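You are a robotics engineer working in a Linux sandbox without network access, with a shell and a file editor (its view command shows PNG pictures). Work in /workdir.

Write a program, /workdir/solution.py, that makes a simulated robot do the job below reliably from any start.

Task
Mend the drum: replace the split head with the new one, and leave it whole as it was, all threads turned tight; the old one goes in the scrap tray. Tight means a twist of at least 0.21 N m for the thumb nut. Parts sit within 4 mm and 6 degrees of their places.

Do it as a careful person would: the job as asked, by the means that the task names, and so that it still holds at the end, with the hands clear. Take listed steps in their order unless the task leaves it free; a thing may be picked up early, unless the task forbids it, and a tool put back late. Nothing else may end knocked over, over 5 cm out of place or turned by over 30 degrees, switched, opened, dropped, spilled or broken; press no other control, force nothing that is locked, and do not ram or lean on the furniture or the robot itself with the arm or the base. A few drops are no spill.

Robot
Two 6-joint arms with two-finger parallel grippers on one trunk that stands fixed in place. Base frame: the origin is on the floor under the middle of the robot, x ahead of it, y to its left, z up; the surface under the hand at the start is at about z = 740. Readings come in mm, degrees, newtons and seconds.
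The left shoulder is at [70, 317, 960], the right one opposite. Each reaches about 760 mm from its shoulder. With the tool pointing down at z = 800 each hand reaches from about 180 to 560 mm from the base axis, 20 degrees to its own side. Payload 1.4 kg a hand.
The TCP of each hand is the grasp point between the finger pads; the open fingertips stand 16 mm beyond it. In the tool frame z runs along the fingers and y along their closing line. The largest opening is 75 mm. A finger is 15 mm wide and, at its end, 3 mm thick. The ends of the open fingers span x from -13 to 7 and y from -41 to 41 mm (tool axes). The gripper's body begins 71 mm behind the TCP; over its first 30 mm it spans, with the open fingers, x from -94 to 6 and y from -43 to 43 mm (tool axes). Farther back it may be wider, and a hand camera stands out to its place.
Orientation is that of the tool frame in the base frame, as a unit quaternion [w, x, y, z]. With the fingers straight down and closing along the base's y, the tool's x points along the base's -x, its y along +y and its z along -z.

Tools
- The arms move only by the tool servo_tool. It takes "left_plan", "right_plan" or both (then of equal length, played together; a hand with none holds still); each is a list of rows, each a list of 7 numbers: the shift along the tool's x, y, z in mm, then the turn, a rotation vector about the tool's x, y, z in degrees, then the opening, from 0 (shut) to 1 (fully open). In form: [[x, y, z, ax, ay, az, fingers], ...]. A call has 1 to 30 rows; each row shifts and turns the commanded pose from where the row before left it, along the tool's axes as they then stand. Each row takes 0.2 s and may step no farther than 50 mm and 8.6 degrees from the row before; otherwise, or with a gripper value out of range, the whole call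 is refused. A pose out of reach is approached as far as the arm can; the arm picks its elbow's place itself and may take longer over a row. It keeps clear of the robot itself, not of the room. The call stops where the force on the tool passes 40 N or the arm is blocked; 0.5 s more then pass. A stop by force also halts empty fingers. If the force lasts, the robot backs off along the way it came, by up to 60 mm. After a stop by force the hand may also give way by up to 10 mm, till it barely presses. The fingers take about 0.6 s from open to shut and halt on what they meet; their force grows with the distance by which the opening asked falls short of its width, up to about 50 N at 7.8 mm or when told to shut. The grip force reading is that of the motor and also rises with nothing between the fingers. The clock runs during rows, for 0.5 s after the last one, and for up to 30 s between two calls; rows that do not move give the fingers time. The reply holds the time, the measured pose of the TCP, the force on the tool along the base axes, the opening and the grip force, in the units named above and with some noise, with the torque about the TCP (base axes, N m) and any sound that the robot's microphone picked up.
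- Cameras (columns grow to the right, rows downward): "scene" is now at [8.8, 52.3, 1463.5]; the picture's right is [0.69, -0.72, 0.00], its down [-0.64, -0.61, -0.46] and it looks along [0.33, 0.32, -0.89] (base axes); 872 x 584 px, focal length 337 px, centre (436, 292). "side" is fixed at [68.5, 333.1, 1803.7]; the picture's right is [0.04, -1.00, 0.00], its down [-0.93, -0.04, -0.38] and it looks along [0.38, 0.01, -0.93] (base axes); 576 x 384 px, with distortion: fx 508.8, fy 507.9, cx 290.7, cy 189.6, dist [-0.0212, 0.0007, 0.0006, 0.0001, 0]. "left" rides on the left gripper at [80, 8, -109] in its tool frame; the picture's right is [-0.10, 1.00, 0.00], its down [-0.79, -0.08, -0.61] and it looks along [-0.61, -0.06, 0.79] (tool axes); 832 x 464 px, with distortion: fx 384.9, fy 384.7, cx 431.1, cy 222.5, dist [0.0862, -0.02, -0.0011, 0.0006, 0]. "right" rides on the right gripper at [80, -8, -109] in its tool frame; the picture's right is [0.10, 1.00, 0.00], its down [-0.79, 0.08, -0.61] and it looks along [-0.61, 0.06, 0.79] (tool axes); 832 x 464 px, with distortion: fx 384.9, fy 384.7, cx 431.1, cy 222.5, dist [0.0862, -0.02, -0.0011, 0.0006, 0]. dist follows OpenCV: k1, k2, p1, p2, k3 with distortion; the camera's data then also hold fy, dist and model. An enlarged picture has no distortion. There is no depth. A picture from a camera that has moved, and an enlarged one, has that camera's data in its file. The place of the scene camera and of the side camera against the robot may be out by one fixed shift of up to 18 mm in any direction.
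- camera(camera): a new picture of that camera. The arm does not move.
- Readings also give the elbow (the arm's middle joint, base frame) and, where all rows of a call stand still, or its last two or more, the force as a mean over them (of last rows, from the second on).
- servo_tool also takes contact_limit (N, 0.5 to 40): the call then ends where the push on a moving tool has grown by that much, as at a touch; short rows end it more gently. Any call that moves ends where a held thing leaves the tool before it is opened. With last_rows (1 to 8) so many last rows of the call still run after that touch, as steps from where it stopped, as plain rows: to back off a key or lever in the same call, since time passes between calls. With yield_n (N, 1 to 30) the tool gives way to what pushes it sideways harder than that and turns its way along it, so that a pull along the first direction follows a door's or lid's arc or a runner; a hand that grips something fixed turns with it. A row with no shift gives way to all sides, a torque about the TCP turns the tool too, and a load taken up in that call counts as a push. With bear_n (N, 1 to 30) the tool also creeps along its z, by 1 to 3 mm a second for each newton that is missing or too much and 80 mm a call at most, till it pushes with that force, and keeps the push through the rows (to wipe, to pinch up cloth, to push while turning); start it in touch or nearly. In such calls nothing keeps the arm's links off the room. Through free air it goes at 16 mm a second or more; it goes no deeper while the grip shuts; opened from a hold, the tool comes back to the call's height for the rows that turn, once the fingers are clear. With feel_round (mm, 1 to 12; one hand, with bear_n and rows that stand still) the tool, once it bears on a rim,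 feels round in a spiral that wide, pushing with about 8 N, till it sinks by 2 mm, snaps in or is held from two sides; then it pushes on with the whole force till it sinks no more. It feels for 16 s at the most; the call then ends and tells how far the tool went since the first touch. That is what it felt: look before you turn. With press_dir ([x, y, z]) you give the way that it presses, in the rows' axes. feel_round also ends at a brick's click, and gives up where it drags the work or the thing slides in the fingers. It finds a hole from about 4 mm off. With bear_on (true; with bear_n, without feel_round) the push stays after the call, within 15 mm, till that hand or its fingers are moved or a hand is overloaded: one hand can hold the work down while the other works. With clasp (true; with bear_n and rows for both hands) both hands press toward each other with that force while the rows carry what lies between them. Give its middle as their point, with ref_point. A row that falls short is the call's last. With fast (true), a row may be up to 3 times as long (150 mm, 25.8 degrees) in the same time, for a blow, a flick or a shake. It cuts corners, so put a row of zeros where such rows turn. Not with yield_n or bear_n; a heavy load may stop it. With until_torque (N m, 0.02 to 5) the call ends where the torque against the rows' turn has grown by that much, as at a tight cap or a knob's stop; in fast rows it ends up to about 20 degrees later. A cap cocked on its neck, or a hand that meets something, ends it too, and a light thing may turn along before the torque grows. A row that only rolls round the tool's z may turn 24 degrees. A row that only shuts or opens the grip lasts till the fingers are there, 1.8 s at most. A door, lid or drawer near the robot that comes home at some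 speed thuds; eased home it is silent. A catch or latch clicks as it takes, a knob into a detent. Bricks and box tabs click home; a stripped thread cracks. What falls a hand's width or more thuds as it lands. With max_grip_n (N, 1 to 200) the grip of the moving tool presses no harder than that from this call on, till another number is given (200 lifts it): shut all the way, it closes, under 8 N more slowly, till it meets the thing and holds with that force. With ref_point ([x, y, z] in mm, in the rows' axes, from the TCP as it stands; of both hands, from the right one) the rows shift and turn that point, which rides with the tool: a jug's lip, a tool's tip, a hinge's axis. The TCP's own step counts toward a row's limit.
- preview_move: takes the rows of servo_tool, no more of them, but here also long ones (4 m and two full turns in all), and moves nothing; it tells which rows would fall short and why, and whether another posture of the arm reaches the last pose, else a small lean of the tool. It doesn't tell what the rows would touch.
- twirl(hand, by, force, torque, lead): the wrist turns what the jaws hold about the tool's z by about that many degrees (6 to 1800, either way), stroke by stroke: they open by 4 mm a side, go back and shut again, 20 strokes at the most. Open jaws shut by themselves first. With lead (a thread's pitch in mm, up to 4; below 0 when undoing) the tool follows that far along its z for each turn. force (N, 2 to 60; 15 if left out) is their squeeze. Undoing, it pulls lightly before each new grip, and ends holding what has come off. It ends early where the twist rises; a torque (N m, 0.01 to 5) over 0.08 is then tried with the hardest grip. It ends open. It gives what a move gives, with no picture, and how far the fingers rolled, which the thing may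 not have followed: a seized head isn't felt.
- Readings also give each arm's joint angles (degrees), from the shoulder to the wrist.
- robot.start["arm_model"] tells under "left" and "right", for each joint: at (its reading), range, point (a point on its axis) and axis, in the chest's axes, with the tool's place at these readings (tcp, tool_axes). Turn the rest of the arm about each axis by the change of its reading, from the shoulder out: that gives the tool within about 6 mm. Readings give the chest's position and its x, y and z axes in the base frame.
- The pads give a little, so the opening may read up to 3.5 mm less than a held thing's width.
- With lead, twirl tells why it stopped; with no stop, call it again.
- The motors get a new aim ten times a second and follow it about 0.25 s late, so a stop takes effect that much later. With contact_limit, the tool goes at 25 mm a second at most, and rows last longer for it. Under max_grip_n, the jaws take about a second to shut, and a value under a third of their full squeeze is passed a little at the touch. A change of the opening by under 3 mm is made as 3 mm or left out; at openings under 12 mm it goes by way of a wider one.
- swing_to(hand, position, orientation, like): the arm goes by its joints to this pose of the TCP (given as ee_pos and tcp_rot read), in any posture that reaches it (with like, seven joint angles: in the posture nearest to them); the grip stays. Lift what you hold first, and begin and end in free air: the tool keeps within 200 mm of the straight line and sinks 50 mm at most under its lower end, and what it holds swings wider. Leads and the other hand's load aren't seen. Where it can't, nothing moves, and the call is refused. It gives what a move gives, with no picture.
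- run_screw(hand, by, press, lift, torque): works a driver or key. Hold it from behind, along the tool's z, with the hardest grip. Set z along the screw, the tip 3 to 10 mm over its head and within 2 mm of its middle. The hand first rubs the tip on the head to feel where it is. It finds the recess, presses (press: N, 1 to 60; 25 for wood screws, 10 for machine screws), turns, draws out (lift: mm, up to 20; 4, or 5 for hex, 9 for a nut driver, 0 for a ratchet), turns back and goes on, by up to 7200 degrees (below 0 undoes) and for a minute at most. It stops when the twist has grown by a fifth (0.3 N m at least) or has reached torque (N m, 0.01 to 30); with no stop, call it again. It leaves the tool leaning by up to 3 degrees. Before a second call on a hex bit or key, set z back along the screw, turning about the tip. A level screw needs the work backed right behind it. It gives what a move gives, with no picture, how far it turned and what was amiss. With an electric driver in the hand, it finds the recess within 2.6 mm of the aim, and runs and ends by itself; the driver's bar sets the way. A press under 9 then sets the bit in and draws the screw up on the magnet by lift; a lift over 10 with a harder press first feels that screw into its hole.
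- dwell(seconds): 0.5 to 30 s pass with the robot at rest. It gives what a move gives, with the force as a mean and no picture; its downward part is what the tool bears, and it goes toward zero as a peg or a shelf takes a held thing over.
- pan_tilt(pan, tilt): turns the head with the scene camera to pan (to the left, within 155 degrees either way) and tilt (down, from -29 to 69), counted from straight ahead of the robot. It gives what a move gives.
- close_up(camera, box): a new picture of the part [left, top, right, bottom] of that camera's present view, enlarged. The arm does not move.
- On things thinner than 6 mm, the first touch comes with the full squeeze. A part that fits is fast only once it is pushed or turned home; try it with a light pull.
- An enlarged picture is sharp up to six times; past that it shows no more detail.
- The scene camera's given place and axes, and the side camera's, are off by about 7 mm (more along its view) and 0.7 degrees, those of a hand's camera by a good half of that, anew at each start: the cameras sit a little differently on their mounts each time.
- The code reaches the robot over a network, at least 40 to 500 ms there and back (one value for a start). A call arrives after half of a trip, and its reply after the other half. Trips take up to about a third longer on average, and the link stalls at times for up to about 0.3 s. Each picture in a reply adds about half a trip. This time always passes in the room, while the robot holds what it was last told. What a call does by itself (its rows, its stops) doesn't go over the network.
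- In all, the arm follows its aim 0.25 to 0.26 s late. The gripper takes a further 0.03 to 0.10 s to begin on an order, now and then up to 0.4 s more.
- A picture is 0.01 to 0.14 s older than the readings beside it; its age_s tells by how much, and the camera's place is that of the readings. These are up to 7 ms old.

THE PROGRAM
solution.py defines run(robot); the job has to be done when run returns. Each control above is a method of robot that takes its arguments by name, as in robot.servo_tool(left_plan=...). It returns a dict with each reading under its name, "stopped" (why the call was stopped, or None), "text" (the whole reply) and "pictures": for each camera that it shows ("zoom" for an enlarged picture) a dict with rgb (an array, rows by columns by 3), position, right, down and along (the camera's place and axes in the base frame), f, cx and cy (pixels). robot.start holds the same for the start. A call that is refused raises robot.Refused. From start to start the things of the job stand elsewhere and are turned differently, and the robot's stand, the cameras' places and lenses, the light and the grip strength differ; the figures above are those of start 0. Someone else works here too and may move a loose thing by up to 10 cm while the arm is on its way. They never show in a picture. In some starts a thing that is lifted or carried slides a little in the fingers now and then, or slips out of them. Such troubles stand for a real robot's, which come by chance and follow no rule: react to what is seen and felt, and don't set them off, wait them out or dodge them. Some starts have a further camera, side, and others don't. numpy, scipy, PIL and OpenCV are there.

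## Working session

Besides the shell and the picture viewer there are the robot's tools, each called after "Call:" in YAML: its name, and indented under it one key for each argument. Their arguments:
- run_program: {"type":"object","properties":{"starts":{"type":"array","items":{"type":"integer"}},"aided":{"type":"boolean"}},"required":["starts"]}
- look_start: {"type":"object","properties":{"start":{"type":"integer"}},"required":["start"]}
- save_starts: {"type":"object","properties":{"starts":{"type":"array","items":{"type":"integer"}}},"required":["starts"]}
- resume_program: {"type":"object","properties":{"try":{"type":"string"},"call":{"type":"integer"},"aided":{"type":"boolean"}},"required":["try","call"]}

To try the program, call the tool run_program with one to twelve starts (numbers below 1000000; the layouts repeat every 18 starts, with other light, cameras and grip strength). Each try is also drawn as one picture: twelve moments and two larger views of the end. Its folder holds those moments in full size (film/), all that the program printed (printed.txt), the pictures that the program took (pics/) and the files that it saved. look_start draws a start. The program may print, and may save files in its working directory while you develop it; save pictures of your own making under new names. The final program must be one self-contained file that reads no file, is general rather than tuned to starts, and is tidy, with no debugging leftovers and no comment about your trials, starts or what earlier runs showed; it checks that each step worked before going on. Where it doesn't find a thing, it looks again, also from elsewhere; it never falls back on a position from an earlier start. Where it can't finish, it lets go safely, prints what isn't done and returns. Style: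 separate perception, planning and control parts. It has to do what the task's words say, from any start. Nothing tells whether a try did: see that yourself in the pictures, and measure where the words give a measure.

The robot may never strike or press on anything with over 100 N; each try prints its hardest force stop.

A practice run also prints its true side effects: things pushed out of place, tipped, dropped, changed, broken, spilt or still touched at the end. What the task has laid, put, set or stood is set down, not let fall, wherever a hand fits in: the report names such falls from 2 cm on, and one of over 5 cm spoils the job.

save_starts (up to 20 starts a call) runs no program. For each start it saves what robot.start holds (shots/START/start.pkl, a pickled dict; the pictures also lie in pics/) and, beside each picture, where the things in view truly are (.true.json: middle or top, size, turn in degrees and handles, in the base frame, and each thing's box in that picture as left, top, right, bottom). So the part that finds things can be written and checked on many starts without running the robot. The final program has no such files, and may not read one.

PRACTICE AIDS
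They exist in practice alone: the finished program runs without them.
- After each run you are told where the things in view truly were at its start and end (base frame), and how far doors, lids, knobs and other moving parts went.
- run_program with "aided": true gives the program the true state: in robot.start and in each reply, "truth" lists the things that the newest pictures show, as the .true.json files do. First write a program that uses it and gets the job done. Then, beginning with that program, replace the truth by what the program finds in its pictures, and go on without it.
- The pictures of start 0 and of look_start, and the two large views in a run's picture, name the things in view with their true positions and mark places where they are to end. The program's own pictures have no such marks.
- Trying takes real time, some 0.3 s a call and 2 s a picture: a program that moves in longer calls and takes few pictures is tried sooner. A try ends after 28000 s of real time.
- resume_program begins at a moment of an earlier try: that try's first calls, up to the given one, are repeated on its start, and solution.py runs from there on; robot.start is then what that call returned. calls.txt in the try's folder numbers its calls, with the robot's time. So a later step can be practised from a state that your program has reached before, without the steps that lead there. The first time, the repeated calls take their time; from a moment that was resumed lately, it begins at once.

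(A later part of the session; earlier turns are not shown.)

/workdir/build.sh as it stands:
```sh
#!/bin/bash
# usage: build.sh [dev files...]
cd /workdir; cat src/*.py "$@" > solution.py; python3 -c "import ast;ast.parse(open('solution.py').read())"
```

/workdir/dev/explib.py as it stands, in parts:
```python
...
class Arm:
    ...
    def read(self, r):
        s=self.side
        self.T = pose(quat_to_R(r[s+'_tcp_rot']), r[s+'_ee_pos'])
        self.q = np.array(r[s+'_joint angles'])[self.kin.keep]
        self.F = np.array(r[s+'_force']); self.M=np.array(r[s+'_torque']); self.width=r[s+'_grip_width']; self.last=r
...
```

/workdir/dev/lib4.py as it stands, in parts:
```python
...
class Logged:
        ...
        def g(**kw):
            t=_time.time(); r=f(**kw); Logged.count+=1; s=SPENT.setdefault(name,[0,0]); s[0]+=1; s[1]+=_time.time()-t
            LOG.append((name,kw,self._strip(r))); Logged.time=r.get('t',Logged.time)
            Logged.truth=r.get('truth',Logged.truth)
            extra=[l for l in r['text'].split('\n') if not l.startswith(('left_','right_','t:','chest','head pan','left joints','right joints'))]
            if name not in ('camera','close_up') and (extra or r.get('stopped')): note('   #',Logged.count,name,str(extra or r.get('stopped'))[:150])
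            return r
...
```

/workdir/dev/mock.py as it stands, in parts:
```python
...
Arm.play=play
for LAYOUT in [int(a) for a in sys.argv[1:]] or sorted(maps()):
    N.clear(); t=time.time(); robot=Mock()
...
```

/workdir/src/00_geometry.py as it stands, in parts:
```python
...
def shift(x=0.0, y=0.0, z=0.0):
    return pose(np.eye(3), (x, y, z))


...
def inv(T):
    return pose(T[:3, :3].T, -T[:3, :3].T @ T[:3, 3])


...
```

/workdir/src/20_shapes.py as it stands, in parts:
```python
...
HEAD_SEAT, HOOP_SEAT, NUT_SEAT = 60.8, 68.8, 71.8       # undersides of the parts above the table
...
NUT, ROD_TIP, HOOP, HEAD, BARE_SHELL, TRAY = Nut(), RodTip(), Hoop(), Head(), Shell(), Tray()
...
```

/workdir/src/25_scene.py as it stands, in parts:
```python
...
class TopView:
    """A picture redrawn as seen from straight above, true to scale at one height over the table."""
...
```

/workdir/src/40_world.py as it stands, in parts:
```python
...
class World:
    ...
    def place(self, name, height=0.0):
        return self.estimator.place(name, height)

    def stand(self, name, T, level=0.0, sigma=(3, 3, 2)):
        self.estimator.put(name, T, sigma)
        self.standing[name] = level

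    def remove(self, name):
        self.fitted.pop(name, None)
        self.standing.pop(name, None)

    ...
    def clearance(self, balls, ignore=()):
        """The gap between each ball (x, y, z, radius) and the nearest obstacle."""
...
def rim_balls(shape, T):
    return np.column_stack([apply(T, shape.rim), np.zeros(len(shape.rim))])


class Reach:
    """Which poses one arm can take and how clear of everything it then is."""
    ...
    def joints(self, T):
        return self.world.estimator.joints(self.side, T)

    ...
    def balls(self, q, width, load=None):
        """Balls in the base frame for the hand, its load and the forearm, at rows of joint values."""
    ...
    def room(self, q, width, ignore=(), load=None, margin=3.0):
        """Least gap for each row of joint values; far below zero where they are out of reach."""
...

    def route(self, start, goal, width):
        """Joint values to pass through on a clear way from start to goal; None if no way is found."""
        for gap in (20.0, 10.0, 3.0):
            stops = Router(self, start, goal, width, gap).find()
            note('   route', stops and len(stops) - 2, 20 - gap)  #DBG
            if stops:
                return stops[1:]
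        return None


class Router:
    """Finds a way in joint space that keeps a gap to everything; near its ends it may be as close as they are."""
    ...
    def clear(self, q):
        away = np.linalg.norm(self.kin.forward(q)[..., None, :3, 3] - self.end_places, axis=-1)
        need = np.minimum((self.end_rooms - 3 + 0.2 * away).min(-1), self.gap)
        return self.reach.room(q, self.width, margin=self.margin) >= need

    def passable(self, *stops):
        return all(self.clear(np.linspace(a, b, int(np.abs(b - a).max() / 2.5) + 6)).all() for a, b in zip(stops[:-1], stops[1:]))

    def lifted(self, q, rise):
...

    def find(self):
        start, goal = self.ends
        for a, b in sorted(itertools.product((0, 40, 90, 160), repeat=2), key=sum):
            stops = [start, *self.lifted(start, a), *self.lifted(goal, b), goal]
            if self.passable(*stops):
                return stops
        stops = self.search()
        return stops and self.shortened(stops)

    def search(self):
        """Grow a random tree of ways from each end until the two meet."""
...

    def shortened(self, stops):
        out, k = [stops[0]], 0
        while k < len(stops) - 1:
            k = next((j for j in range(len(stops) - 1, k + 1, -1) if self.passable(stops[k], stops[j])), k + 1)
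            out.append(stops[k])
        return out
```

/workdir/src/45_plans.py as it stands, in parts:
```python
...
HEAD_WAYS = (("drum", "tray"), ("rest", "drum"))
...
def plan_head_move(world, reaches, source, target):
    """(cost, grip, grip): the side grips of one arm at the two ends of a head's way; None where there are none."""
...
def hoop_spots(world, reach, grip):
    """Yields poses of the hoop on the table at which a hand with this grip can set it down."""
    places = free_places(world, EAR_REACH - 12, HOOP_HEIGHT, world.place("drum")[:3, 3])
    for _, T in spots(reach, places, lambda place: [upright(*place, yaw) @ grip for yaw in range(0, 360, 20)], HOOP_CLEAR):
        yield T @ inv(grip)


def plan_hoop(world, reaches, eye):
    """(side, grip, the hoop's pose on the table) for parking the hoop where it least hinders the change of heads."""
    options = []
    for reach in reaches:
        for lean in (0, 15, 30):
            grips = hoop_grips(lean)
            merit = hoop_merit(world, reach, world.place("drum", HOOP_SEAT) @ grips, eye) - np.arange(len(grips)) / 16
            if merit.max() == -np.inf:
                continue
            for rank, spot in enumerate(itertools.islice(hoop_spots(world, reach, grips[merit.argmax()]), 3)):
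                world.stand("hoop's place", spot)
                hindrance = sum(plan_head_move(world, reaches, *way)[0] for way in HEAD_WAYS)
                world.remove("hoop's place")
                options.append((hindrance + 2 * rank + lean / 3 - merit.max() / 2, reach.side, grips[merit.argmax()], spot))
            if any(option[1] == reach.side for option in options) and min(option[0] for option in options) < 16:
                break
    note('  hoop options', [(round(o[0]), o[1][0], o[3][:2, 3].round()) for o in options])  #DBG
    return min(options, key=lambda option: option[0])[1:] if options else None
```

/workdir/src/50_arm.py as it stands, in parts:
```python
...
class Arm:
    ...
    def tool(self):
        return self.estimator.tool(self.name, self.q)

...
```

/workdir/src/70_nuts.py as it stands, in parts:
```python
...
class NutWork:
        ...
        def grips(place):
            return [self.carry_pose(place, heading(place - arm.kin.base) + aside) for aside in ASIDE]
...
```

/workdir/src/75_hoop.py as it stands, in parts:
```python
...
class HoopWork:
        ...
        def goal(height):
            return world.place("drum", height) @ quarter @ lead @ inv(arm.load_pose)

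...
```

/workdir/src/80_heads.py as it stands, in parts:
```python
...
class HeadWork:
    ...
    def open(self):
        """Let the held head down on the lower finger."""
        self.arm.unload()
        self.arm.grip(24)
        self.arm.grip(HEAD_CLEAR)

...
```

```bash
cd /workdir && cat dev/off.py | head -40; cat > /tmp/dbg12.py <<'EOF'
import sys
sys.argv=['x','12']
src=open('/workdir/dev/mock.py').read()
src=src.replace("for LAYOUT in [int(a)","""_route=Reach.route
def route(self,start,goal,width):
    r=_route(self,start,goal,width)
    if r is None:
        sys.stdout.write(str((start.round(),goal.round(),width,self.room(np.array([start,goal]),width,margin=-20), self.kin.lo,self.kin.hi))+'\\n')
        for q in np.linspace(start,goal,12):
            b=self.balls(q[None],width)[0]; g=self.world.clearance(b)
            sys.stdout.write(str((q.round(),self.tool(q)[:3,3].round(),self.room(q[None],width).round(),b[g.argmin()].round(),g.min().round()))+'\\n')
        L=TopView.GRID[self.world.leaflet==0]; sys.stdout.write(str((L.min(0),L.max(0),self.world.place('tray')[:3,3]))+'\\n')
        sys.exit()
    return r
Reach.route=route
for LAYOUT in [int(a)""")
exec(src)
EOF
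python3 /tmp/dbg12.py
```

```text
import pickle,sys,glob,time,os
def note(*a): pass
exec(''.join(open(f).read() for f in sorted(glob.glob('/workdir/src/*.py'))))
np.set_printoptions(precision=1, suppress=True, linewidth=220)
START=pickle.load(open('/workdir/shots/0/start.pkl','rb'))
def maps():
    if os.path.exists('/workdir/dev/maps.pkl'): return pickle.load(open('/workdir/dev/maps.pkl','rb'))
    out={}
    for f in sorted(glob.glob('/workdir/runs/01[34]_start*/scene.pkl')):
        data,t=pickle.load(open(f,'rb'))[0]; t=t['things'] if isinstance(t,dict) else t
        pic=head_picture(data); D=find_drum(pic,pic.pose); col=Colours(pic,pic.pose,D); H=find_new_head(pic,pic.pose,col,D); Tr=find_tray(pic,pic.pose,col)
        if H is None: H=upright(686,167,771); continue
        rt=[(D,118,105),(H,100,47)]; w,l=map_table(pic,pic.pose,col,rt); b=table_outline(w)
        for d2,_ in pickle.load(open(f,'rb'))[1:]:
            p2=head_picture(d2); w|=b&map_table(p2,p2.pose,Colours(p2,p2.pose,D),rt)[0]
        c=[x for x in t if x['name']=='drum hoop'][0]['centre']
        out[int(f.split('start')[1].split('/')[0])%18]=(D,H,Tr,w,l,np.r_[np.array(c[:2])-D[:2,3],0])
    pickle.dump(out,open('/workdir/dev/maps.pkl','wb')); return out
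(array([33., 31.,  0., 59.,  0., 78.]), array([-56.,  55., -23.,  58.,  -0., -11.]), 4.0, array([21.6, 25. ]), array([-148.,  -88.,  -88.,  -88.,  -88., -118.]), array([173., 118.,  85.,  88.,  88., 118.]))
(array([33., 31.,  0., 59.,  0., 78.]), array([359., -52., 873.]), array([22.]), array([526.,   8., 847.,   0.]), np.float64(22.0))
(array([25., 33., -2., 59.,  0., 70.]), array([394., -97., 867.]), array([17.]), array([527.,  10., 841.,   0.]), np.float64(17.0))
(array([17., 35., -4., 59., -0., 62.]), array([ 423., -148.,  861.]), array([15.]), array([518.,  -8., 835.,   0.]), np.float64(15.0))
(array([ 9., 37., -6., 59., -0., 54.]), array([ 444., -204.,  855.]), array([-11.]), array([ 529., -253.,  917.,    0.]), np.float64(-11.0))
(array([ 1., 40., -8., 59., -0., 46.]), array([ 457., -263.,  848.]), array([-53.]), array([ 489., -294., 1014.,   44.]), np.float64(-53.0))
(array([ -7.,  42., -11.,  59.,  -0.,  37.]), array([ 461., -325.,  841.]), array([-59.]), array([ 493., -356., 1007.,   44.]), np.float64(-59.0))
(array([-16.,  44., -13.,  59.,  -0.,  29.]), array([ 456., -388.,  833.]), array([-59.]), array([ 487., -419.,  999.,   44.]), np.float64(-59.0))
(array([-24.,  46., -15.,  59.,  -0.,  21.]), array([ 442., -450.,  825.]), array([-59.]), array([ 473., -481.,  992.,   44.]), np.float64(-59.0))
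(array([-32.,  49., -17.,  58.,  -0.,  13.]), array([ 418., -510.,  817.]), array([-45.]), array([ 449., -541.,  984.,   44.]), np.float64(-45.0))
(array([-40.,  51., -19.,  58.,  -0.,   5.]), array([ 385., -567.,  809.]), array([-15.]), array([ 532., -508.,  782.,    0.]), np.float64(-15.0))
(array([-48.,  53., -21.,  58.,  -0.,  -3.]), array([ 343., -619.,  800.]), array([-15.]), array([ 490., -560.,  774.,    0.]), np.float64(-15.0))
(array([-56.,  55., -23.,  58.,  -0., -11.]), array([ 294., -665.,  791.]), array([25.]), array([ 427., -558.,  765.,    0.]), np.float64(25.0))
(array([ 392., -590.]), array([ 900., -110.]), array([ 245.7, -249.6,  740. ]))
```

```bash
cd /workdir && python3 - <<'EOF'
import re
def sub(path,a,b):
    s=open(path).read(); assert s.count(a)==1,(path,a,s.count(a)); open(path,'w').write(s.replace(a,b))
sub('src/40_world.py','''    def find(self):
        start, goal = self.ends
        for a, b in sorted(itertools.product((0, 40, 90, 160), repeat=2), key=sum):
            stops = [start, *self.lifted(start, a), *self.lifted(goal, b), goal]
            if self.passable(*stops):
                return stops
        stops = self.search()
        return stops and self.shortened(stops)
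''','''    def plain(self):
        """A way up, across and down; None if none of these is clear."""
        start, goal = self.ends
        for a, b in sorted(itertools.product((0, 40, 90, 160), repeat=2), key=sum):
            stops = [start, *self.lifted(start, a), *self.lifted(goal, b), goal]
            if self.passable(*stops):
                return stops
        return None

    def find(self):
        return self.plain() or self.shortened(self.search())
''')
sub('src/40_world.py','''    def shortened(self, stops):
        out, k''','''    def shortened(self, stops):
        if stops is None:
            return None
        out, k''')
sub('src/40_world.py','''    def route(self, start, goal, width):''','''    def carries_plainly(self, start, goal, load):
        """Whether the hand gets from one pose to another with a load, given as balls, without a detour."""
        held, self.load = self.load, load
        stops = Router(self, *self.joints(np.array([start, goal])), 0, 10).plain()
        self.load = held
        return stops is not None

    def route(self, start, goal, width):''')
sub('src/45_plans.py','''            for rank, spot in enumerate(itertools.islice(hoop_spots(world, reach, grips[merit.argmax()]), 3)):
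                world.stand("hoop's place", spot)
                hindrance = sum(plan_head_move(world, reaches, *way)[0] for way in HEAD_WAYS)
                world.remove("hoop's place")
                options.append((hindrance + 2 * rank + lean / 3 - merit.max() / 2, reach.side, grips[merit.argmax()], spot))
''','''            grip = grips[merit.argmax()]
            for rank, spot in enumerate(itertools.islice(hoop_spots(world, reach, grip), 3)):
                ends = world.place("drum", HOOP_SEAT + 60) @ grip, shift(z=25) @ spot @ grip
                cost = 2 * rank + lean / 3 - merit.max() / 2 + 60 * (not reach.carries_plainly(*ends, rim_balls(HOOP, inv(grip))))
                world.stand("hoop's place", spot)
                cost += sum(plan_head_move(world, reaches, *way)[0] for way in HEAD_WAYS)
                world.remove("hoop's place")
                options.append((cost, reach.side, grip, spot))
''')
EOF
export OMP_NUM_THREADS=1 OPENBLAS_NUM_THREADS=1; (python3 dev/mock.py 12 0 & python3 dev/mock.py 1 2; wait); grep -h "hoop options" /tmp/mock{12,0,1,2}.txt; bash build.sh dev/lib4.py
```

```text
12 t 1372 cpu 29 lllrlllllrrlll hoop take 16.610576923076923 left
0 t 1259 cpu 14 llllrlllllllll hoop take 23.8125 left
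1 t 1381 cpu 27 lllrlllllrrlll hoop take 16.610576923076923 left
2 t 1518 cpu 18 lllrrrlllrrlll hoop take 16.173076923076923 left
  hoop options [(13, 'l', array([664., 306.])), (16, 'l', array([520., 198.])), (22, 'l', array([592., 270.])), (53, 'r', array([ 352., -606.])), (55, 'r', array([ 316., -534.]))]
  hoop options [(13, 'l', array([664., 306.])), (33, 'l', array([592., 270.])), (53, 'r', array([ 352., -606.])), (55, 'r', array([ 316., -534.]))]
  hoop options [(-2, 'l', array([340., 570.]))]
  hoop options [(-2, 'l', array([340., 570.]))]
  hoop options [(1, 'l', array([652., 318.])), (53, 'r', array([ 460., -474.])), (55, 'r', array([ 400., -534.])), (57, 'r', array([ 364., -606.]))]
  hoop options [(1, 'l', array([652., 318.])), (53, 'r', array([ 460., -474.])), (55, 'r', array([ 400., -534.])), (57, 'r', array([ 364., -606.]))]
  hoop options [(44, 'l', array([436., 642.])), (46, 'l', array([508., 594.])), (-12, 'l', array([352., 618.])), (-10, 'r', array([364., 210.]))]
  hoop options [(44, 'l', array([436., 642.])), (46, 'l', array([508., 594.])), (-12, 'l', array([352., 618.])), (-7, 'r', array([328., 222.]))]
```

Call:
run_program:
  starts: [0,1,2]
  aided: true

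```text
start 0: the program ran to its end; ended at 1278 s after 646 calls; force stops 0; side effects: none; picture: runs/019_start0/film.png
truly, at the start (base frame, mm): new head middle [545.0, 660.0, 779.0], turned -63.0 degrees; drum hoop middle [390.0, 350.0, 821.0], turned -90.0 degrees; thumb nut middle [460.0, 280.0, 831.0], turned -90.0 degrees; thumb nut middle [460.0, 420.0, 831.0], turned -90.0 degrees; thumb nut middle [320.0, 420.0, 831.0], turned -90.0 degrees; thumb nut middle [320.0, 280.0, 831.0], turned -90.0 degrees; split head middle [390.0, 350.0, 809.0], turned -90.0 degrees; scrap tray top [451.0, 56.0, 744.0], turned -92.0 degrees; scrap tray middle [451.0, 56.0, 755.0], turned -92.0 degrees; small drum shell middle [390.0, 350.0, 783.0], turned -90.0 degrees
truly, at the end (base frame, mm): new head middle [383.0, 350.0, 809.0], turned 16.0 degrees; drum hoop middle [384.0, 352.0, 821.0], turned -87.0 degrees; thumb nut middle [537.0, 253.0, 758.0], turned 142.0 degrees; thumb nut middle [449.0, 424.0, 831.0], turned -69.0 degrees; thumb nut middle [309.0, 416.0, 831.0], turned 34.0 degrees; thumb nut middle [364.0, 196.0, 762.0], turned -157.0 degrees; split head middle [460.0, 71.0, 752.0], turned -109.0 degrees; scrap tray top [451.0, 56.0, 744.0], turned -92.0 degrees; small drum shell middle [383.0, 350.0, 783.0], turned -87.0 degrees
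Trying again: the third nut has moved
Trying again: out of reach
Trying again: the fingers did not get round the first nut
Trying again: the third nut is not seen where it was
Trying again: the third nut is not seen where it was
Trying again: the third nut is not seen where it was
Trying again: the third nut is not seen where it was
Trying again: the third nut is not seen where it was
Stopped because the third nut is not seen where it was. Not done: put the thumb nuts back, tighten the thumb nuts, check the drum.

start 1: the program ran to its end; ended at 1195 s after 583 calls; force stops 0; side effects: none; picture: runs/019_start1/film.png
truly, at the start (base frame, mm): new head middle [609.0, 120.0, 779.0], turned -131.0 degrees; drum hoop middle [417.0, 7.0, 821.0], turned -135.0 degrees; thumb nut middle [417.0, -92.0, 831.0], turned -135.0 degrees; thumb nut middle [516.0, 7.0, 831.0], turned -135.0 degrees; thumb nut middle [417.0, 106.0, 831.0], turned -135.0 degrees; thumb nut middle [318.0, 7.0, 831.0], turned -135.0 degrees; split head middle [417.0, 7.0, 809.0], turned -135.0 degrees; scrap tray top [258.0, -286.0, 744.0], turned -137.0 degrees; small drum shell middle [417.0, 7.0, 783.0], turned -135.0 degrees; scrap tray middle [258.0, -286.0, 755.0], turned -137.0 degrees
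truly, at the end (base frame, mm): new head middle [423.0, 8.0, 809.0], turned -161.0 degrees; drum hoop middle [424.0, 6.0, 821.0], turned -135.0 degrees; thumb nut middle [474.0, -175.0, 758.0], turned 171.0 degrees; thumb nut middle [519.0, 190.0, 758.0], turned 88.0 degrees; thumb nut middle [331.0, -108.0, 758.0], turned 75.0 degrees; thumb nut middle [295.0, -46.0, 758.0], turned 120.0 degrees; split head middle [252.0, -316.0, 752.0], turned -164.0 degrees; scrap tray top [258.0, -286.0, 744.0], turned -137.0 degrees; scrap tray middle [258.0, -286.0, 755.0], turned -137.0 degrees
Trying again: the first nut is not seen where it was
Trying again: the first nut is not seen where it was
Trying again: the first nut is not seen where it was
Trying again: the first nut is not seen where it was
Trying again: the first nut is not seen where it was
Trying again: the first nut is not seen where it was
Trying again: the first nut is not seen where it was
Stopped because the first nut is not seen where it was. Not done: put the thumb nuts back, tighten the thumb nuts, check the drum.

start 2: the program ran to its end; ended at 998 s after 512 calls; force stops 0; side effects: wd shell was pushed out of place; picture: runs/019_start2/film.png
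truly, at the start (base frame, mm): new head middle [409.0, 398.0, 779.0], turned -10.0 degrees; drum hoop middle [488.0, 64.0, 821.0], turned -45.0 degrees; thumb nut middle [587.0, 64.0, 831.0], turned -45.0 degrees; thumb nut middle [488.0, 163.0, 831.0], turned -45.0 degrees; thumb nut middle [389.0, 64.0, 831.0], turned -45.0 degrees; thumb nut middle [488.0, -35.0, 831.0], turned -45.0 degrees; split head middle [488.0, 64.0, 809.0], turned -45.0 degrees; scrap tray top [739.0, -88.0, 744.0], turned -42.0 degrees; small drum shell middle [488.0, 64.0, 783.0], turned -45.0 degrees; head rest middle [409.0, 398.0, 762.0], turned -10.0 degrees
truly, at the end (base frame, mm): new head middle [409.0, 398.0, 779.0], turned -10.0 degrees; drum hoop middle [596.0, -51.0, 815.0], turned -46.0 degrees; thumb nut middle [643.0, 150.0, 758.0], turned -48.0 degrees; thumb nut middle [556.0, 211.0, 758.0], turned -1.0 degrees; thumb nut middle [541.0, 307.0, 758.0], turned -131.0 degrees; thumb nut middle [512.0, -94.0, 758.0], turned -35.0 degrees; split head middle [780.0, -51.0, 790.0], turned -4.0 degrees; scrap tray top [811.0, -121.0, 744.0], turned -30.0 degrees; harmonica middle [-201.0, -739.0, 860.0], turned 125.0 degrees
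Trying again: the fingers did not get round the fourth nut
Trying again: the fingers did not get round the fourth nut
Trying again: the fingers did not get round the fourth nut
Trying again: stopped in row 9 (left hand): the held thing left the tool; the commanded pose is now the measured one
Trying again: stopped in row 20 (right hand): the held thing left the tool; the commanded pose is now the measured one
Stopped because the split head is not seen in the scrap tray. Not done: put the split head in the scrap tray, lay the new head on the shell, put the hoop back, put the thumb nuts back, tighten the thumb nuts, check the drum.
```

```bash
cd /workdir; for s in 0 1 2; do echo == $s; grep -E "CHECKPOINT|MISHAP|^END|Traceback" runs/019_start$s/notes.txt | cut -c1-250; done
```

```text
== 0
CHECKPOINT 0 0 find the parts t 0 real 0
CHECKPOINT 1 16 take the thumb nuts off t 23.5 real 31
MISHAP # 238 confirm < set_down < remove_nuts | the third nut has moved
CHECKPOINT 2 322 take the hoop off t 662.1 real 1105
CHECKPOINT 3 334 put the split head in the scrap tray t 692.3 real 1159
CHECKPOINT 4 367 lay the new head on the shell t 759.5 real 1263
CHECKPOINT 5 399 put the hoop back t 820.0 real 1359
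CHECKPOINT 6 421 put the thumb nuts back t 862.5 real 1417
MISHAP # 428 _send < play < travel < slip_on < fit_nuts | out of reach
MISHAP # 460 regrip < run_down < fit_nuts | the fingers did not get round the first nut
MISHAP # 583 confirm < pick_up < fit_nuts | the third nut is not seen where it was
MISHAP # 598 confirm < pick_up < fit_nuts | the third nut is not seen where it was
MISHAP # 613 confirm < pick_up < fit_nuts | the third nut is not seen where it was
MISHAP # 628 confirm < pick_up < fit_nuts | the third nut is not seen where it was
MISHAP # 643 confirm < pick_up < fit_nuts | the third nut is not seen where it was
END t 1277.8 real 1956 cpu 145 {'servo_tool': (391, 1537), 'pan_tilt': (40, 61), 'camera': (131, 137), 'close_up': (84, 75)}
== 1
CHECKPOINT 0 0 find the parts t 0 real 0
CHECKPOINT 1 16 take the thumb nuts off t 24.4 real 37
CHECKPOINT 2 359 take the hoop off t 782.0 real 1373
CHECKPOINT 3 371 put the split head in the scrap tray t 819.8 real 1418
CHECKPOINT 4 392 lay the new head on the shell t 867.3 real 1473
CHECKPOINT 5 423 put the hoop back t 925.2 real 1547
CHECKPOINT 6 465 put the thumb nuts back t 998.5 real 1661
MISHAP # 467 confirm < pick_up < fit_nuts | the first nut is not seen where it was
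MISHAP # 485 confirm < pick_up < fit_nuts | the first nut is not seen where it was
MISHAP # 504 confirm < pick_up < fit_nuts | the first nut is not seen where it was
MISHAP # 523 confirm < pick_up < fit_nuts | the first nut is not seen where it was
MISHAP # 542 confirm < pick_up < fit_nuts | the first nut is not seen where it was
MISHAP # 561 confirm < pick_up < fit_nuts | the first nut is not seen where it was
MISHAP # 580 confirm < pick_up < fit_nuts | the first nut is not seen where it was
END t 1195.0 real 1867 cpu 147 {'servo_tool': (339, 1448), 'pan_tilt': (43, 66), 'camera': (110, 120), 'close_up': (91, 84)}
== 2
CHECKPOINT 0 0 find the parts t 0 real 0
CHECKPOINT 1 16 take the thumb nuts off t 24.5 real 37
MISHAP # 217 regrip < take_off < remove_nuts | the fingers did not get round the fourth nut
MISHAP # 238 regrip < approach < take_off < remove_nuts | the fingers did not get round the fourth nut
MISHAP # 295 regrip < take_off < remove_nuts | the fingers did not get round the fourth nut
CHECKPOINT 2 451 take the hoop off t 897.2 real 1502
MISHAP # 458 _send < play < travel < set_down < remove_hoop | stopped in row 9 (left hand): the held thing left the tool; the commanded pose is now the measured one
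CHECKPOINT 3 476 put the split head in the scrap tray t 939.7 real 1556
MISHAP # 487 _send < play < travel < leave_in_tray < scrap_old_head | stopped in row 20 (right hand): the held thing left the tool; the commanded pose is now the measured one
END t 997.7 real 1633 cpu 140 {'servo_tool': (316, 1283), 'pan_tilt': (28, 43), 'camera': (112, 114), 'close_up': (56, 51)}
```

View /workdir/runs/019_start2/film.png

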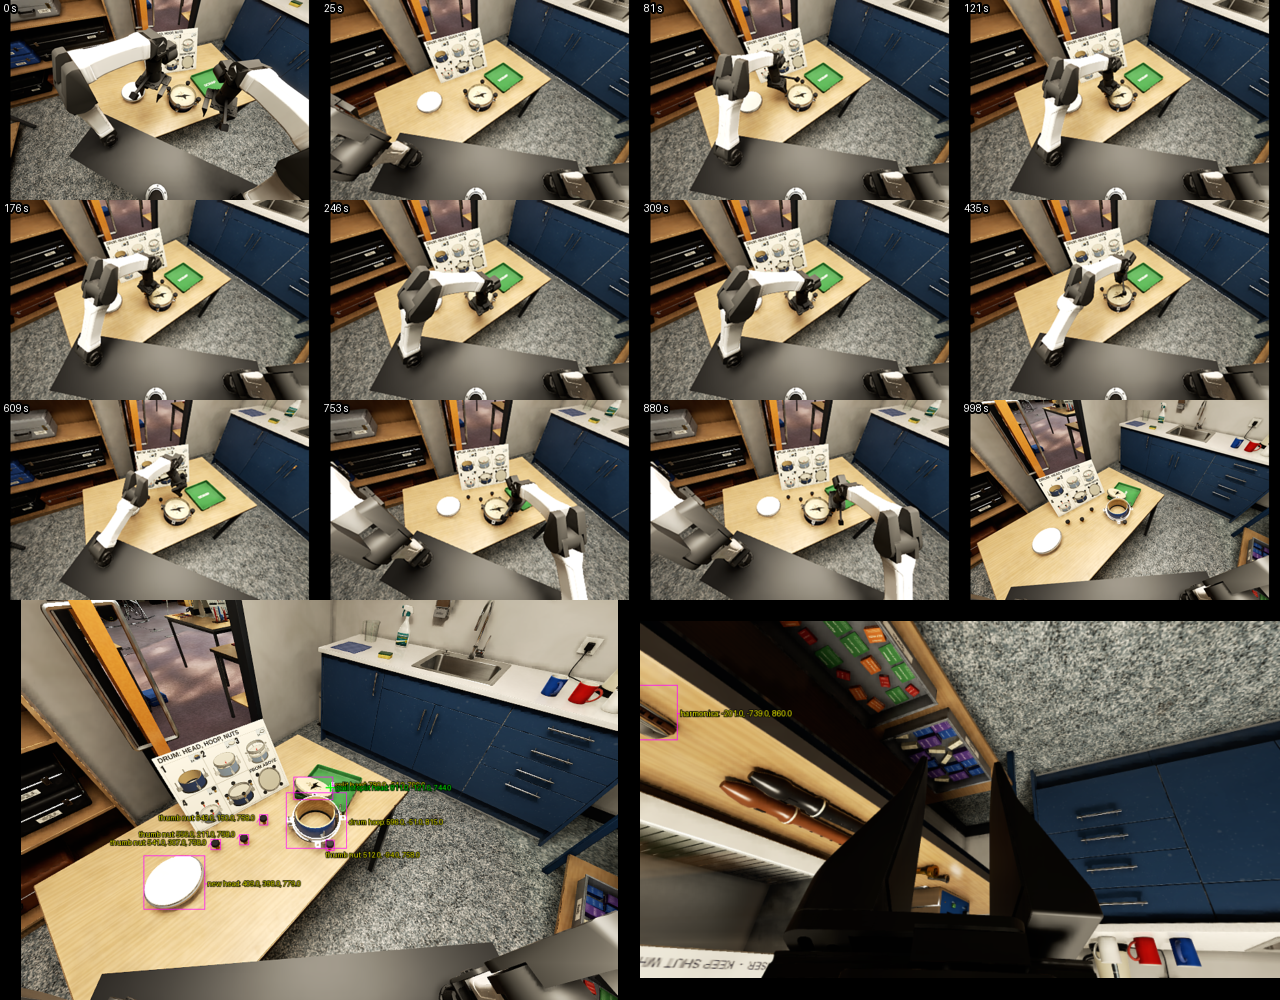

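```bash
cd /workdir && sed -n '/CHECKPOINT 2/,$p' runs/019_start2/notes.txt | cut -c1-230 | head -70
```

```text
CHECKPOINT 2 451 take the hoop off t 897.2 real 1502
  hoop options [(-12, 'l', array([328., 210.])), (46, 'l', array([436., 618.])), (48, 'l', array([544., 570.])), (-11, 'r', array([328., 210.]))]
   route 0 0.0
   route 0 0.0
 look drum l 0.4 # 454 sup 0.37 n 443 sur 8 d [ 2.3  4.4 -1.5 -0.5] est [485.   70.2] 94.0 true [487, 70, 783] -41 0
  core l 0 # 454 sup 0.49 n 38 sur 1 d [-0.9 -0.2 -0.  -0. ]
   hoop miss [-0.97  1.14  1.84]
 held hoop # 457 sup 0.50 n 171 moved [-2.6 -0.  -0.4 -0.9 -1.5 -0.9] tilt 2.7 w 3.5 est [482.   75.8 847.5] true [487, 76, 847] -36 2
   route 1 0.0
   # 458 servo_tool ['stopped in row 9 (left hand): the held thing left the tool; the commanded pose is now the measured one']
MISHAP # 458 _send < play < travel < set_down < remove_hoop | stopped in row 9 (left hand): the held thing left the tool; the commanded pose is now the measured one
   route 0 0.0
 look drum s 0.4 # 463 sup 0.51 n 577 sur 7 d [ 1.5 -2.9  1.7  2.2] est [484.   70.4] 94.0 
  core s 0 # 463 sup 0.72 n 223 sur 1 d [ 0.7 -0.2  0.1  0.5]
 look tray s 0.4 # 465 sup 0.48 n 359 sur 2 d [ 0.1 -0.1 -0.6  0. ] est [738.8 -89.9] 48.1 
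 look new head s 0.4 # 467 sup 0.57 n 342 sur 1 d [ 0.   0.   0.3 -0. ] est [406.7 402.1] -0.0 true [409, 398, 779] -10 0
 look first nut s 0.4 # 469 sup 0.78 n 98 sur 0 d [ 0.1 -0.1  0.   0. ] est [554.8 212.1] 162.5 true [556, 211, 758] -1 0
 look second nut s 0.4 # 470 sup 0.80 n 99 sur 0 d [ 0. -0.  0. -0.] est [540.5 308.5] 121.3 true [541, 307, 758] -131 0
 look fourth nut s 0.4 # 471 sup 0.78 n 101 sur 0 d [-0.2  0.4  0.1  0. ] est [641.3 150.3] -28.0 true [643, 150, 758] -48 0
 look third nut s 0.4 # 473 sup 0.76 n 94 sur 1 d [ 1.7 -0.3  0.1  0. ] est [509.  -91.9] -56.5 true [512, -91, 758] -32 0
 look hoop s 0.4 # 475 sup 0.17 n 392 sur 34 d [ 18.5 -43.2   0.1  -0.2] est [371.1 139.9] 35.8 true [403, 112, 803] -81 29
 look hoop s 6 # 475 sup 0.17 n 391 sur 22 d [ 18.7 -43.2   0.   -0.3] est [371.1 139.9] 35.8 true [403, 112, 803] -81 29
 look hoop s 40 # 475 sup 0.18 n 427 sur 3 d [ 12.1 -42.4  -0.1  21.1] est [371.1 139.9] 35.8 true [403, 112, 803] -81 29
 look hoop s 0.4 # 476 sup 0.25 n 396 sur 33 d [ 18.1 -42.9  -0.    0.4] est [371.1 139.9] 35.8 true [403, 112, 803] -81 29
 look hoop s 6 # 476 sup 0.26 n 400 sur 22 d [ 18.1 -42.8   0.    5.2] est [371.1 139.9] 35.8 true [403, 112, 803] -81 29
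 look hoop s 40 # 476 sup 0.40 n 40 sur 19 d [  82.3 -140.4    0.   -29.7] est [371.1 139.9] 35.8 true [403, 112, 803] -81 29
CHECKPOINT 3 476 put the split head in the scrap tray t 939.7 real 1556
HEAD drum right -90 -15 10 15 32 t 907.2
   route 1 0.0
 look drum r 0.4 # 479 sup 0.33 n 321 sur 4 d [-2.5 -1.3  3.2  0.6] est [485.8  72.5] 96.1 true [488, 71, 783] -39 0
 look drum r 6 # 479 sup 0.32 n 330 sur 4 d [-0.1 -8.   1.4 -0.8] est [485.8  72.5] 96.1 true [488, 71, 783] -39 0
 look drum r 40 # 479 sup 0.26 n 352 sur 4 d [  4.9 -32.3  -4.2   1.4] est [485.8  72.5] 96.1 true [488, 71, 783] -39 0
  core r 0 # 479 sup 0.39 n 134 sur 2 d [-0.3  0.5  0.1  0.4]
 look drum r 0.4 # 481 sup 0.38 n 300 sur 4 d [-2.5 -0.9 -0.3 -0.4] est [485.8  72.3] 96.3 true [488, 71, 783] -39 0
  core r 0 # 481 sup 0.33 n 120 sur 1 d [-0.6 -0.3 -0.1 -0. ]
   enter miss [ 2.16  3.39 -6.47] [-0.4  6.  -1.5]
 held old head # 484 sup 0.45 n 93 moved [ 3.2 -2.9  5.3 -2.   0.  -2.4] tilt 13.0 w 6.8 est [478.8  65.1 835.7] true [488, 67, 842] -37 7
 look tray s 0.4 # 486 sup 0.47 n 359 sur 1 d [ 0.  -0.1 -0.4 -0. ] est [738.5 -89.6] 48.1 true [739, -88, 755] -42 0
   route 2 0.0
   # 487 servo_tool ['stopped in row 20 (right hand): the held thing left the tool; the commanded pose is now the measured one']
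MISHAP # 487 _send < play < travel < leave_in_tray < scrap_old_head | stopped in row 20 (right hand): the held thing left the tool; the commanded pose is now the measured one
   route 0 0.0
 look drum s 0.4 # 494 sup 0.06 n 229 sur 23 d [-15.4   4.4  -0.1  -1.7] est [485.9  72. ] 96.3 
 look drum s 6 # 494 sup 0.15 n 227 sur 8 d [-16.3  -2.6   0.   -8.5] est [485.9  72. ] 96.3 
 look drum s 40 # 494 sup 0.21 n 227 sur 2 d [-49. -31.   0.  -6.] est [485.9  72. ] 96.3 
 look drum s 0.4 # 495 sup 0.10 n 228 sur 23 d [-15.3   5.2  -0.1  -1.2] est [485.9  72. ] 96.3 
 look drum s 6 # 495 sup 0.17 n 229 sur 39 d [-40.5  -7.9   0.1 -10.2] est [485.9  72. ] 96.3 
 look drum s 40 # 495 sup 0.41 n 220 sur 21 d [-134.3 -120.5    0.5   11.5] est [485.9  72. ] 96.3 
  core s 0 # 495 sup 0.40 n 220 sur 0 d [-0.2 -0.3  0.2 -0. ]
 look tray s 0.4 # 497 sup 0.09 n 274 sur 1 d [-0.4  0.1 -0.2  0. ] est [738.8 -89.7] 48.1 
 look tray s 6 # 497 sup 0.22 n 291 sur 57 d [ 14.7 -41.3   0.5   9.3] est [738.8 -89.7] 48.1 
 look tray s 40 # 497 sup 0.42 n 296 sur 5 d [ 22.7 -72.6  -0.4  11.3] est [738.8 -89.7] 48.1 
 look new head s 0.4 # 499 sup 0.57 n 342 sur 1 d [-0.  -0.1  0.3 -0. ] est [406.6 402.1] -0.0 true [409, 398, 779] -10 0
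 look first nut s 0.4 # 501 sup 0.78 n 98 sur 0 d [-0.  0.  0.  0.] est [554.5 212.3] 162.5 true [556, 211, 758] -1 0
 look second nut s 0.4 # 502 sup 0.80 n 99 sur 0 d [ 0.  -0.   0.1  0. ] est [540.2 308.6] 121.3 true [541, 307, 758] -131 0
 look fourth nut s 0.4 # 503 sup 0.79 n 101 sur 0 d [-0.   0.1  0.1  0. ] est [641.2 151. ] -28.0 true [643, 150, 758] -48 0
 look third nut s 0.4 # 505 sup 0.26 n 94 sur 5 d [ 1.1 -0.6  0.1  0. ] est [509.4 -92.9] -56.5 true [512, -94, 758] -35 0
 look third nut s 6 # 505 sup 0.69 n 94 sur 0 d [ 2.2 -2.   0.1  0. ] est [509.4 -92.9] -56.5 true [512, -94, 758] -35 0
 look hoop s 0.4 # 507 sup 0.02 n 541 sur 1 d [-0.8  0.  -0.1 -0.2] est [519.6  74.3] 6.1 true [596, -51, 815] -46 16
 look hoop s 6 # 507 sup 0.05 n 479 sur 24 d [ -0.6 -28.8   0.   -5.1] est [519.6  74.3] 6.1 true [596, -51, 815] -46 16
 look hoop s 40 # 507 sup 0.25 n 257 sur 17 d [  91.1 -136.6    0.1   -8.5] est [519.6  74.3] 6.1 true [596, -51, 815] -46 16
 look hoop s 0.4 # 508 sup 0.03 n 538 sur 0 d [-0.1 -0.1  0.  -0.1] est [519.6  74.3] 6.1 true [596, -51, 815] -46 16
 look hoop s 6 # 508 sup 0.07 n 479 sur 24 d [ -2.6 -29.   -0.   -4.4] est [519.6  74.3] 6.1 true [596, -51, 815] -46 16
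 look hoop s 40 # 508 sup 0.42 n 226 sur 18 d [  93.  -139.7   -0.    -6.9] est [519.6  74.3] 6.1 true [596, -51, 815] -46 16
 look old head s 0.4 # 510 sup 0.40 n 118 sur 20 d [-33.5  13.5  -0.2  -0.1] est [719.3 -53.9] 22.9 true [780, -51, 790] -4 28
 look old head s 0.4 # 511 sup 0.41 n 116 sur 0 d [-0.2  0.1 -0.   0. ] est [684.6 -54.6] 22.9 true [780, -51, 790] -4 28
END t 997.7 real 1633 cpu 140 {'servo_tool': (316, 1283), 'pan_tilt': (28, 43), 'camera': (112, 114), 'close_up': (56, 51)}
```

```bash
cd /workdir && awk '/NUT 3/{c++} c>=1' runs/019_start2/notes.txt | sed -n '1,75p' | cut -c1-200
```

```text
NUT 3 left 36 -74 21 t 345.7
   route 1 0.0
 look drum l 0.4 # 170 sup 0.61 n 262 sur 5 d [-2.  -3.4  1.1 -0. ] est [483.1  65.5] 89.7 true [488, 64, 783] -45 0
  core l 0 # 170 sup 0.84 n 80 sur 4 d [-1.1 -1.4  0.4 -0.1]
 look drum l 0.4 # 172 sup 0.60 n 290 sur 2 d [ 1.7 -1.6  0.2  0.4] est [484.1  64.2] 89.5 true [488, 64, 783] -45 0
  core l 0 # 172 sup 0.76 n 100 sur 3 d [ 1.3 -0.8  0.1  0.3]
 look drum l 0.4 # 174 sup 0.46 n 517 sur 2 d [ 1.  -1.4 -0.2  0. ] est [484.6  64.9] 89.7 true [488, 64, 783] -45 0
  core l 0 # 174 sup 0.51 n 202 sur 5 d [ 0.5 -1.3 -0.2  0.3]
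   regrip miss [ 5.32 -2.99  1.99] bias [0. 0. 0.]
   stroke 24.4 -> 0.07  homing [-0. -0.] end miss [11.03  1.78 -8.08] w 30.1 Mz -0.62 F [7.2 2.5 2.3]
 look drum s 0.4 # 177 sup 0.40 n 994 sur 14 d [5.8 5.1 0.4 2. ] est [485.7  64.9] 89.8 true [482, 70, 783] -39 0
  core s 0 # 177 sup 0.40 n 233 sur 5 d [ 1.5 -1.6  0.2  1. ]
   stroke 71.6 -> 0.27  homing [ 0.12 -2.48] end miss [2.98 7.   0.74] w 27.7 Mz -0.02 F [-8.9  7.5  0.2]
 look drum l 0.4 # 180 sup 0.31 n 512 sur 4 d [ 3.6  1.5 -0.4  0.8] est [484.5  69.1] 92.1 true [483, 71, 783] -39 0
 look drum l 6 # 180 sup 0.37 n 510 sur 2 d [ 3.4  2.9 -0.4  3.5] est [484.5  69.1] 92.1 true [483, 71, 783] -39 0
  core l 0 # 180 sup 0.59 n 201 sur 1 d [ 0.3  0.2 -0.2  0. ]
   regrip miss [ 0.45 -0.16 -0.54] bias [-2.66  1.5  -1.  ]
   stroke 95.0 -> 0.53  homing [ 1.32 -7.81] end miss [ 2.93 -2.19 -0.77] w 27.9 Mz -0.06 F [-8.8  5.5  0.3]
 look drum l 0.4 # 184 sup 0.36 n 530 sur 1 d [ 0.1  0.2 -0.5  0.2] est [481.9  72.5] 95.5 true [483, 71, 783] -39 0
 look drum l 6 # 184 sup 0.36 n 530 sur 1 d [ 0.1  0.2 -0.5  0.2] est [481.9  72.5] 95.5 true [483, 71, 783] -39 0
 look drum l 40 # 184 sup 0.36 n 530 sur 1 d [ 0.1  0.2 -0.5  0.2] est [481.9  72.5] 95.5 true [483, 71, 783] -39 0
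  core l 0 # 184 sup 0.55 n 201 sur 0 d [ 0.1  0.2 -0.2  0. ]
   regrip miss [-0.6  -0.13 -2.04] bias [-2.89  1.57 -0.73]
   stroke 95.5 -> 0.80  homing [ 1.35 -8.01] end miss [ 2.06 -3.29 -2.14] w 27.9 Mz -0.05 F [-8.5  6.5 -0.8]
 look drum l 0.4 # 188 sup 0.36 n 535 sur 1 d [-0.3 -0.1 -0.  -0.1] est [481.9  72.6] 95.6 true [484, 71, 783] -40 0
  core l 0 # 188 sup 0.56 n 201 sur 0 d [ 0.1  0.1 -0.  -0.1]
   regrip miss [ 0.07 -1.6   1.74] bias [-2.59  1.64  0.29]
   stroke 95.0 -> 1.06  homing [ 1.37 -7.91] end miss [ 3.69 -2.9  -3.17] w 27.7 Mz -0.11 F [-7.5  5.1 -0.5]
 look drum l 0.4 # 192 sup 0.38 n 525 sur 2 d [ 1.4 -1.6  0.3 -0.6] est [481.8  72.6] 95.5 true [484, 71, 783] -40 0
  core l 0 # 192 sup 0.56 n 200 sur 1 d [-0.8  0.9 -0.2  0.3]
   regrip miss [-5.62  3.68 -2.97] bias [-2.62  2.44 -0.58]
   stroke 95.4 -> 1.32  homing [ 1.21 -7.86] end miss [-0.02 -2.87 -1.88] w 27.7 Mz -0.04 F [-7.1  6.3  0. ]
 look drum l 0.4 # 196 sup 0.37 n 527 sur 1 d [ 1.1 -1.5  0.4 -0.5] est [482.2  72.7] 95.4 true [484, 71, 783] -40 0
  core l 0 # 196 sup 0.54 n 201 sur 1 d [-0.8  1.  -0.2  0.3]
   regrip miss [ 3.29 -1.07  2.11] bias [0.19 0.6  0.91]
   stroke 94.6 -> 1.59  homing [ 1.15 -7.93] end miss [ 6.25 -2.78 -4.68] w 27.7 Mz -0.07 F [-9.1  5.6 -0.4]
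 look drum l 0.4 # 200 sup 0.34 n 530 sur 4 d [-1.7 -0.1 -0.6 -0.6] est [482.4  72.7] 95.4 true [484, 71, 783] -40 0
 look drum l 6 # 200 sup 0.34 n 535 sur 4 d [-2.3 -0.1 -0.8 -1. ] est [482.4  72.7] 95.4 true [484, 71, 783] -40 0
 look drum l 40 # 200 sup 0.34 n 535 sur 4 d [-2.4 -0.1 -0.8 -1. ] est [482.4  72.7] 95.4 true [484, 71, 783] -40 0
  core l 0 # 200 sup 0.56 n 202 sur 1 d [0.9 0.1 0.1 0.2]
   regrip miss [-0.9  -2.16  1.34] bias [-1.46  1.13 -0.15]
   stroke 95.7 -> 1.85  homing [ 1.19 -7.72] end miss [ 2.62 -2.63 -2.36] w 27.9 Mz -0.01 F [-1.3  0.8  0.9]
 look drum l 0.4 # 204 sup 0.35 n 531 sur 4 d [-2.2 -0.1 -0.3 -0.3] est [482.2  72.6] 95.2 true [484, 71, 783] -40 0
 look drum l 6 # 204 sup 0.35 n 530 sur 4 d [-2.4 -0.1 -0.4 -0.4] est [482.2  72.6] 95.2 true [484, 71, 783] -40 0
 look drum l 40 # 204 sup 0.35 n 530 sur 4 d [-2.4 -0.1 -0.4 -0.4] est [482.2  72.6] 95.2 true [484, 71, 783] -40 0
  core l 0 # 204 sup 0.56 n 202 sur 1 d [ 0.9 -0.   0.1  0.3]
   regrip miss [2.77 0.38 0.4 ] bias [-1.01  2.21 -0.82]
   stroke 95.3 -> 2.12  homing [ 1.17 -7.66] end miss [ 1.27 -1.93 -1.89] w 27.9 Mz -0.08 F [-7.8  5.5 -2.1]
 look drum l 0.4 # 208 sup 0.35 n 534 sur 4 d [-1.7  0.3 -0.5 -0.4] est [482.3  72.3] 95.3 true [484, 71, 783] -40 0
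 look drum l 6 # 208 sup 0.35 n 534 sur 4 d [-1.8  0.3 -0.5 -0.5] est [482.3  72.3] 95.3 true [484, 71, 783] -40 0
 look drum l 40 # 208 sup 0.35 n 533 sur 4 d [-1.7  0.3 -0.5 -0.4] est [482.3  72.3] 95.3 true [484, 71, 783] -40 0
  core l 0 # 208 sup 0.55 n 201 sur 1 d [ 1.1 -0.1 -0.   0.3]
   regrip miss [ 0.02  0.9  -1.11] bias [-2.39  2.02 -1.01]
   stroke 95.2 -> 2.38  homing [ 1.14 -7.68] end miss [ 1.46 -2.23 -1.84] w 27.7 Mz -0.11 F [-10.1   7.3  -2.9]
 look drum l 0.4 # 212 sup 0.36 n 531 sur 3 d [-1.7 -0.1 -0.2 -0.5] est [482.4  72.4] 95.2 true [484, 71, 783] -40 0
  core l 0 # 212 sup 0.55 n 201 sur 1 d [ 1.1 -0.1  0.1  0.3]
   regrip miss [ 0.95 -2.37  2.71] bias [-2.41  1.57 -0.46]
   stroke 95.2 -> 2.65  homing [ 1.13 -7.72] end miss [ 2.49 -2.23 -2.31] w 27.9 Mz -0.03 F [-8.4  6.2  0.3]
 look drum l 0.4 # 216 sup 0.35 n 531 sur 3 d [-1.6 -0.4  0.2 -0.5] est [482.4  72.5] 95.2 true [484, 71, 783] -40 0
 look drum l 6 # 216 sup 0.35 n 531 sur 2 d [-1.7 -0.4  0.1 -0.6] est [482.4  72.5] 95.2 true [484, 71, 783] -40 0
 look drum l 40 # 216 sup 0.35 n 531 sur 2 d [-1.7 -0.4  0.1 -0.6] est [482.4  72.5] 95.2 true [484, 71, 783] -40 0
  core l 0 # 216 sup 0.55 n 201 sur 1 d [ 0.9 -0.2  0.2  0.2]
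   regrip miss [-6.66  6.16 -6.4 ] bias [-2.88  2.75 -1.81]
MISHAP # 217 regrip < take_off < remove_nuts | the fingers did not get round the fourth nut
   route 1 0.0
 look drum s 0.4 # 223 sup 0.41 n 1050 sur 2 d [-4.5 -0.1  0.  -0.6] est [482.7  72.6] 95.0 
  core s 0 # 223 sup 0.72 n 294 sur 2 d [ 0.4  1.5 -0.2 -0.2]
 look tray s 0.4 # 225 sup 0.47 n 359 sur 3 d [ 0.4 -0.3 -0.9 -0.1] est [736.4 -91. ] 47.6 
 look new head s 0.4 # 227 sup 0.57 n 343 sur 1 d [ 0.2 -0.2  0.3 -0. ] est [404.7 400.3] -0.0 true [409, 398, 779] -10 0
 look first nut s 0.4 # 229 sup 0.78 n 98 sur 2 d [ 1.4  1.4 -0.2 -0.1] est [554.9 211.7] 162.5 true [556, 211, 758] -1 0
 look second nut s 0.4 # 230 sup 0.80 n 99 sur 3 d [-2.3 -0.1  0.1 -0. ] est [539.7 309.8] 121.3 true [541, 307, 758] -131 0
  hoop options [(-12, 'l', array([328., 210.])), (46, 'l', array([436., 618.])), (48, 'l', array([544., 570.])), (-10, 'r', array([328., 210.]))]
  head plan drum right 90 69 10
  head plan tray right 90 -6 32
  head plan rest left -90 -39 14
```

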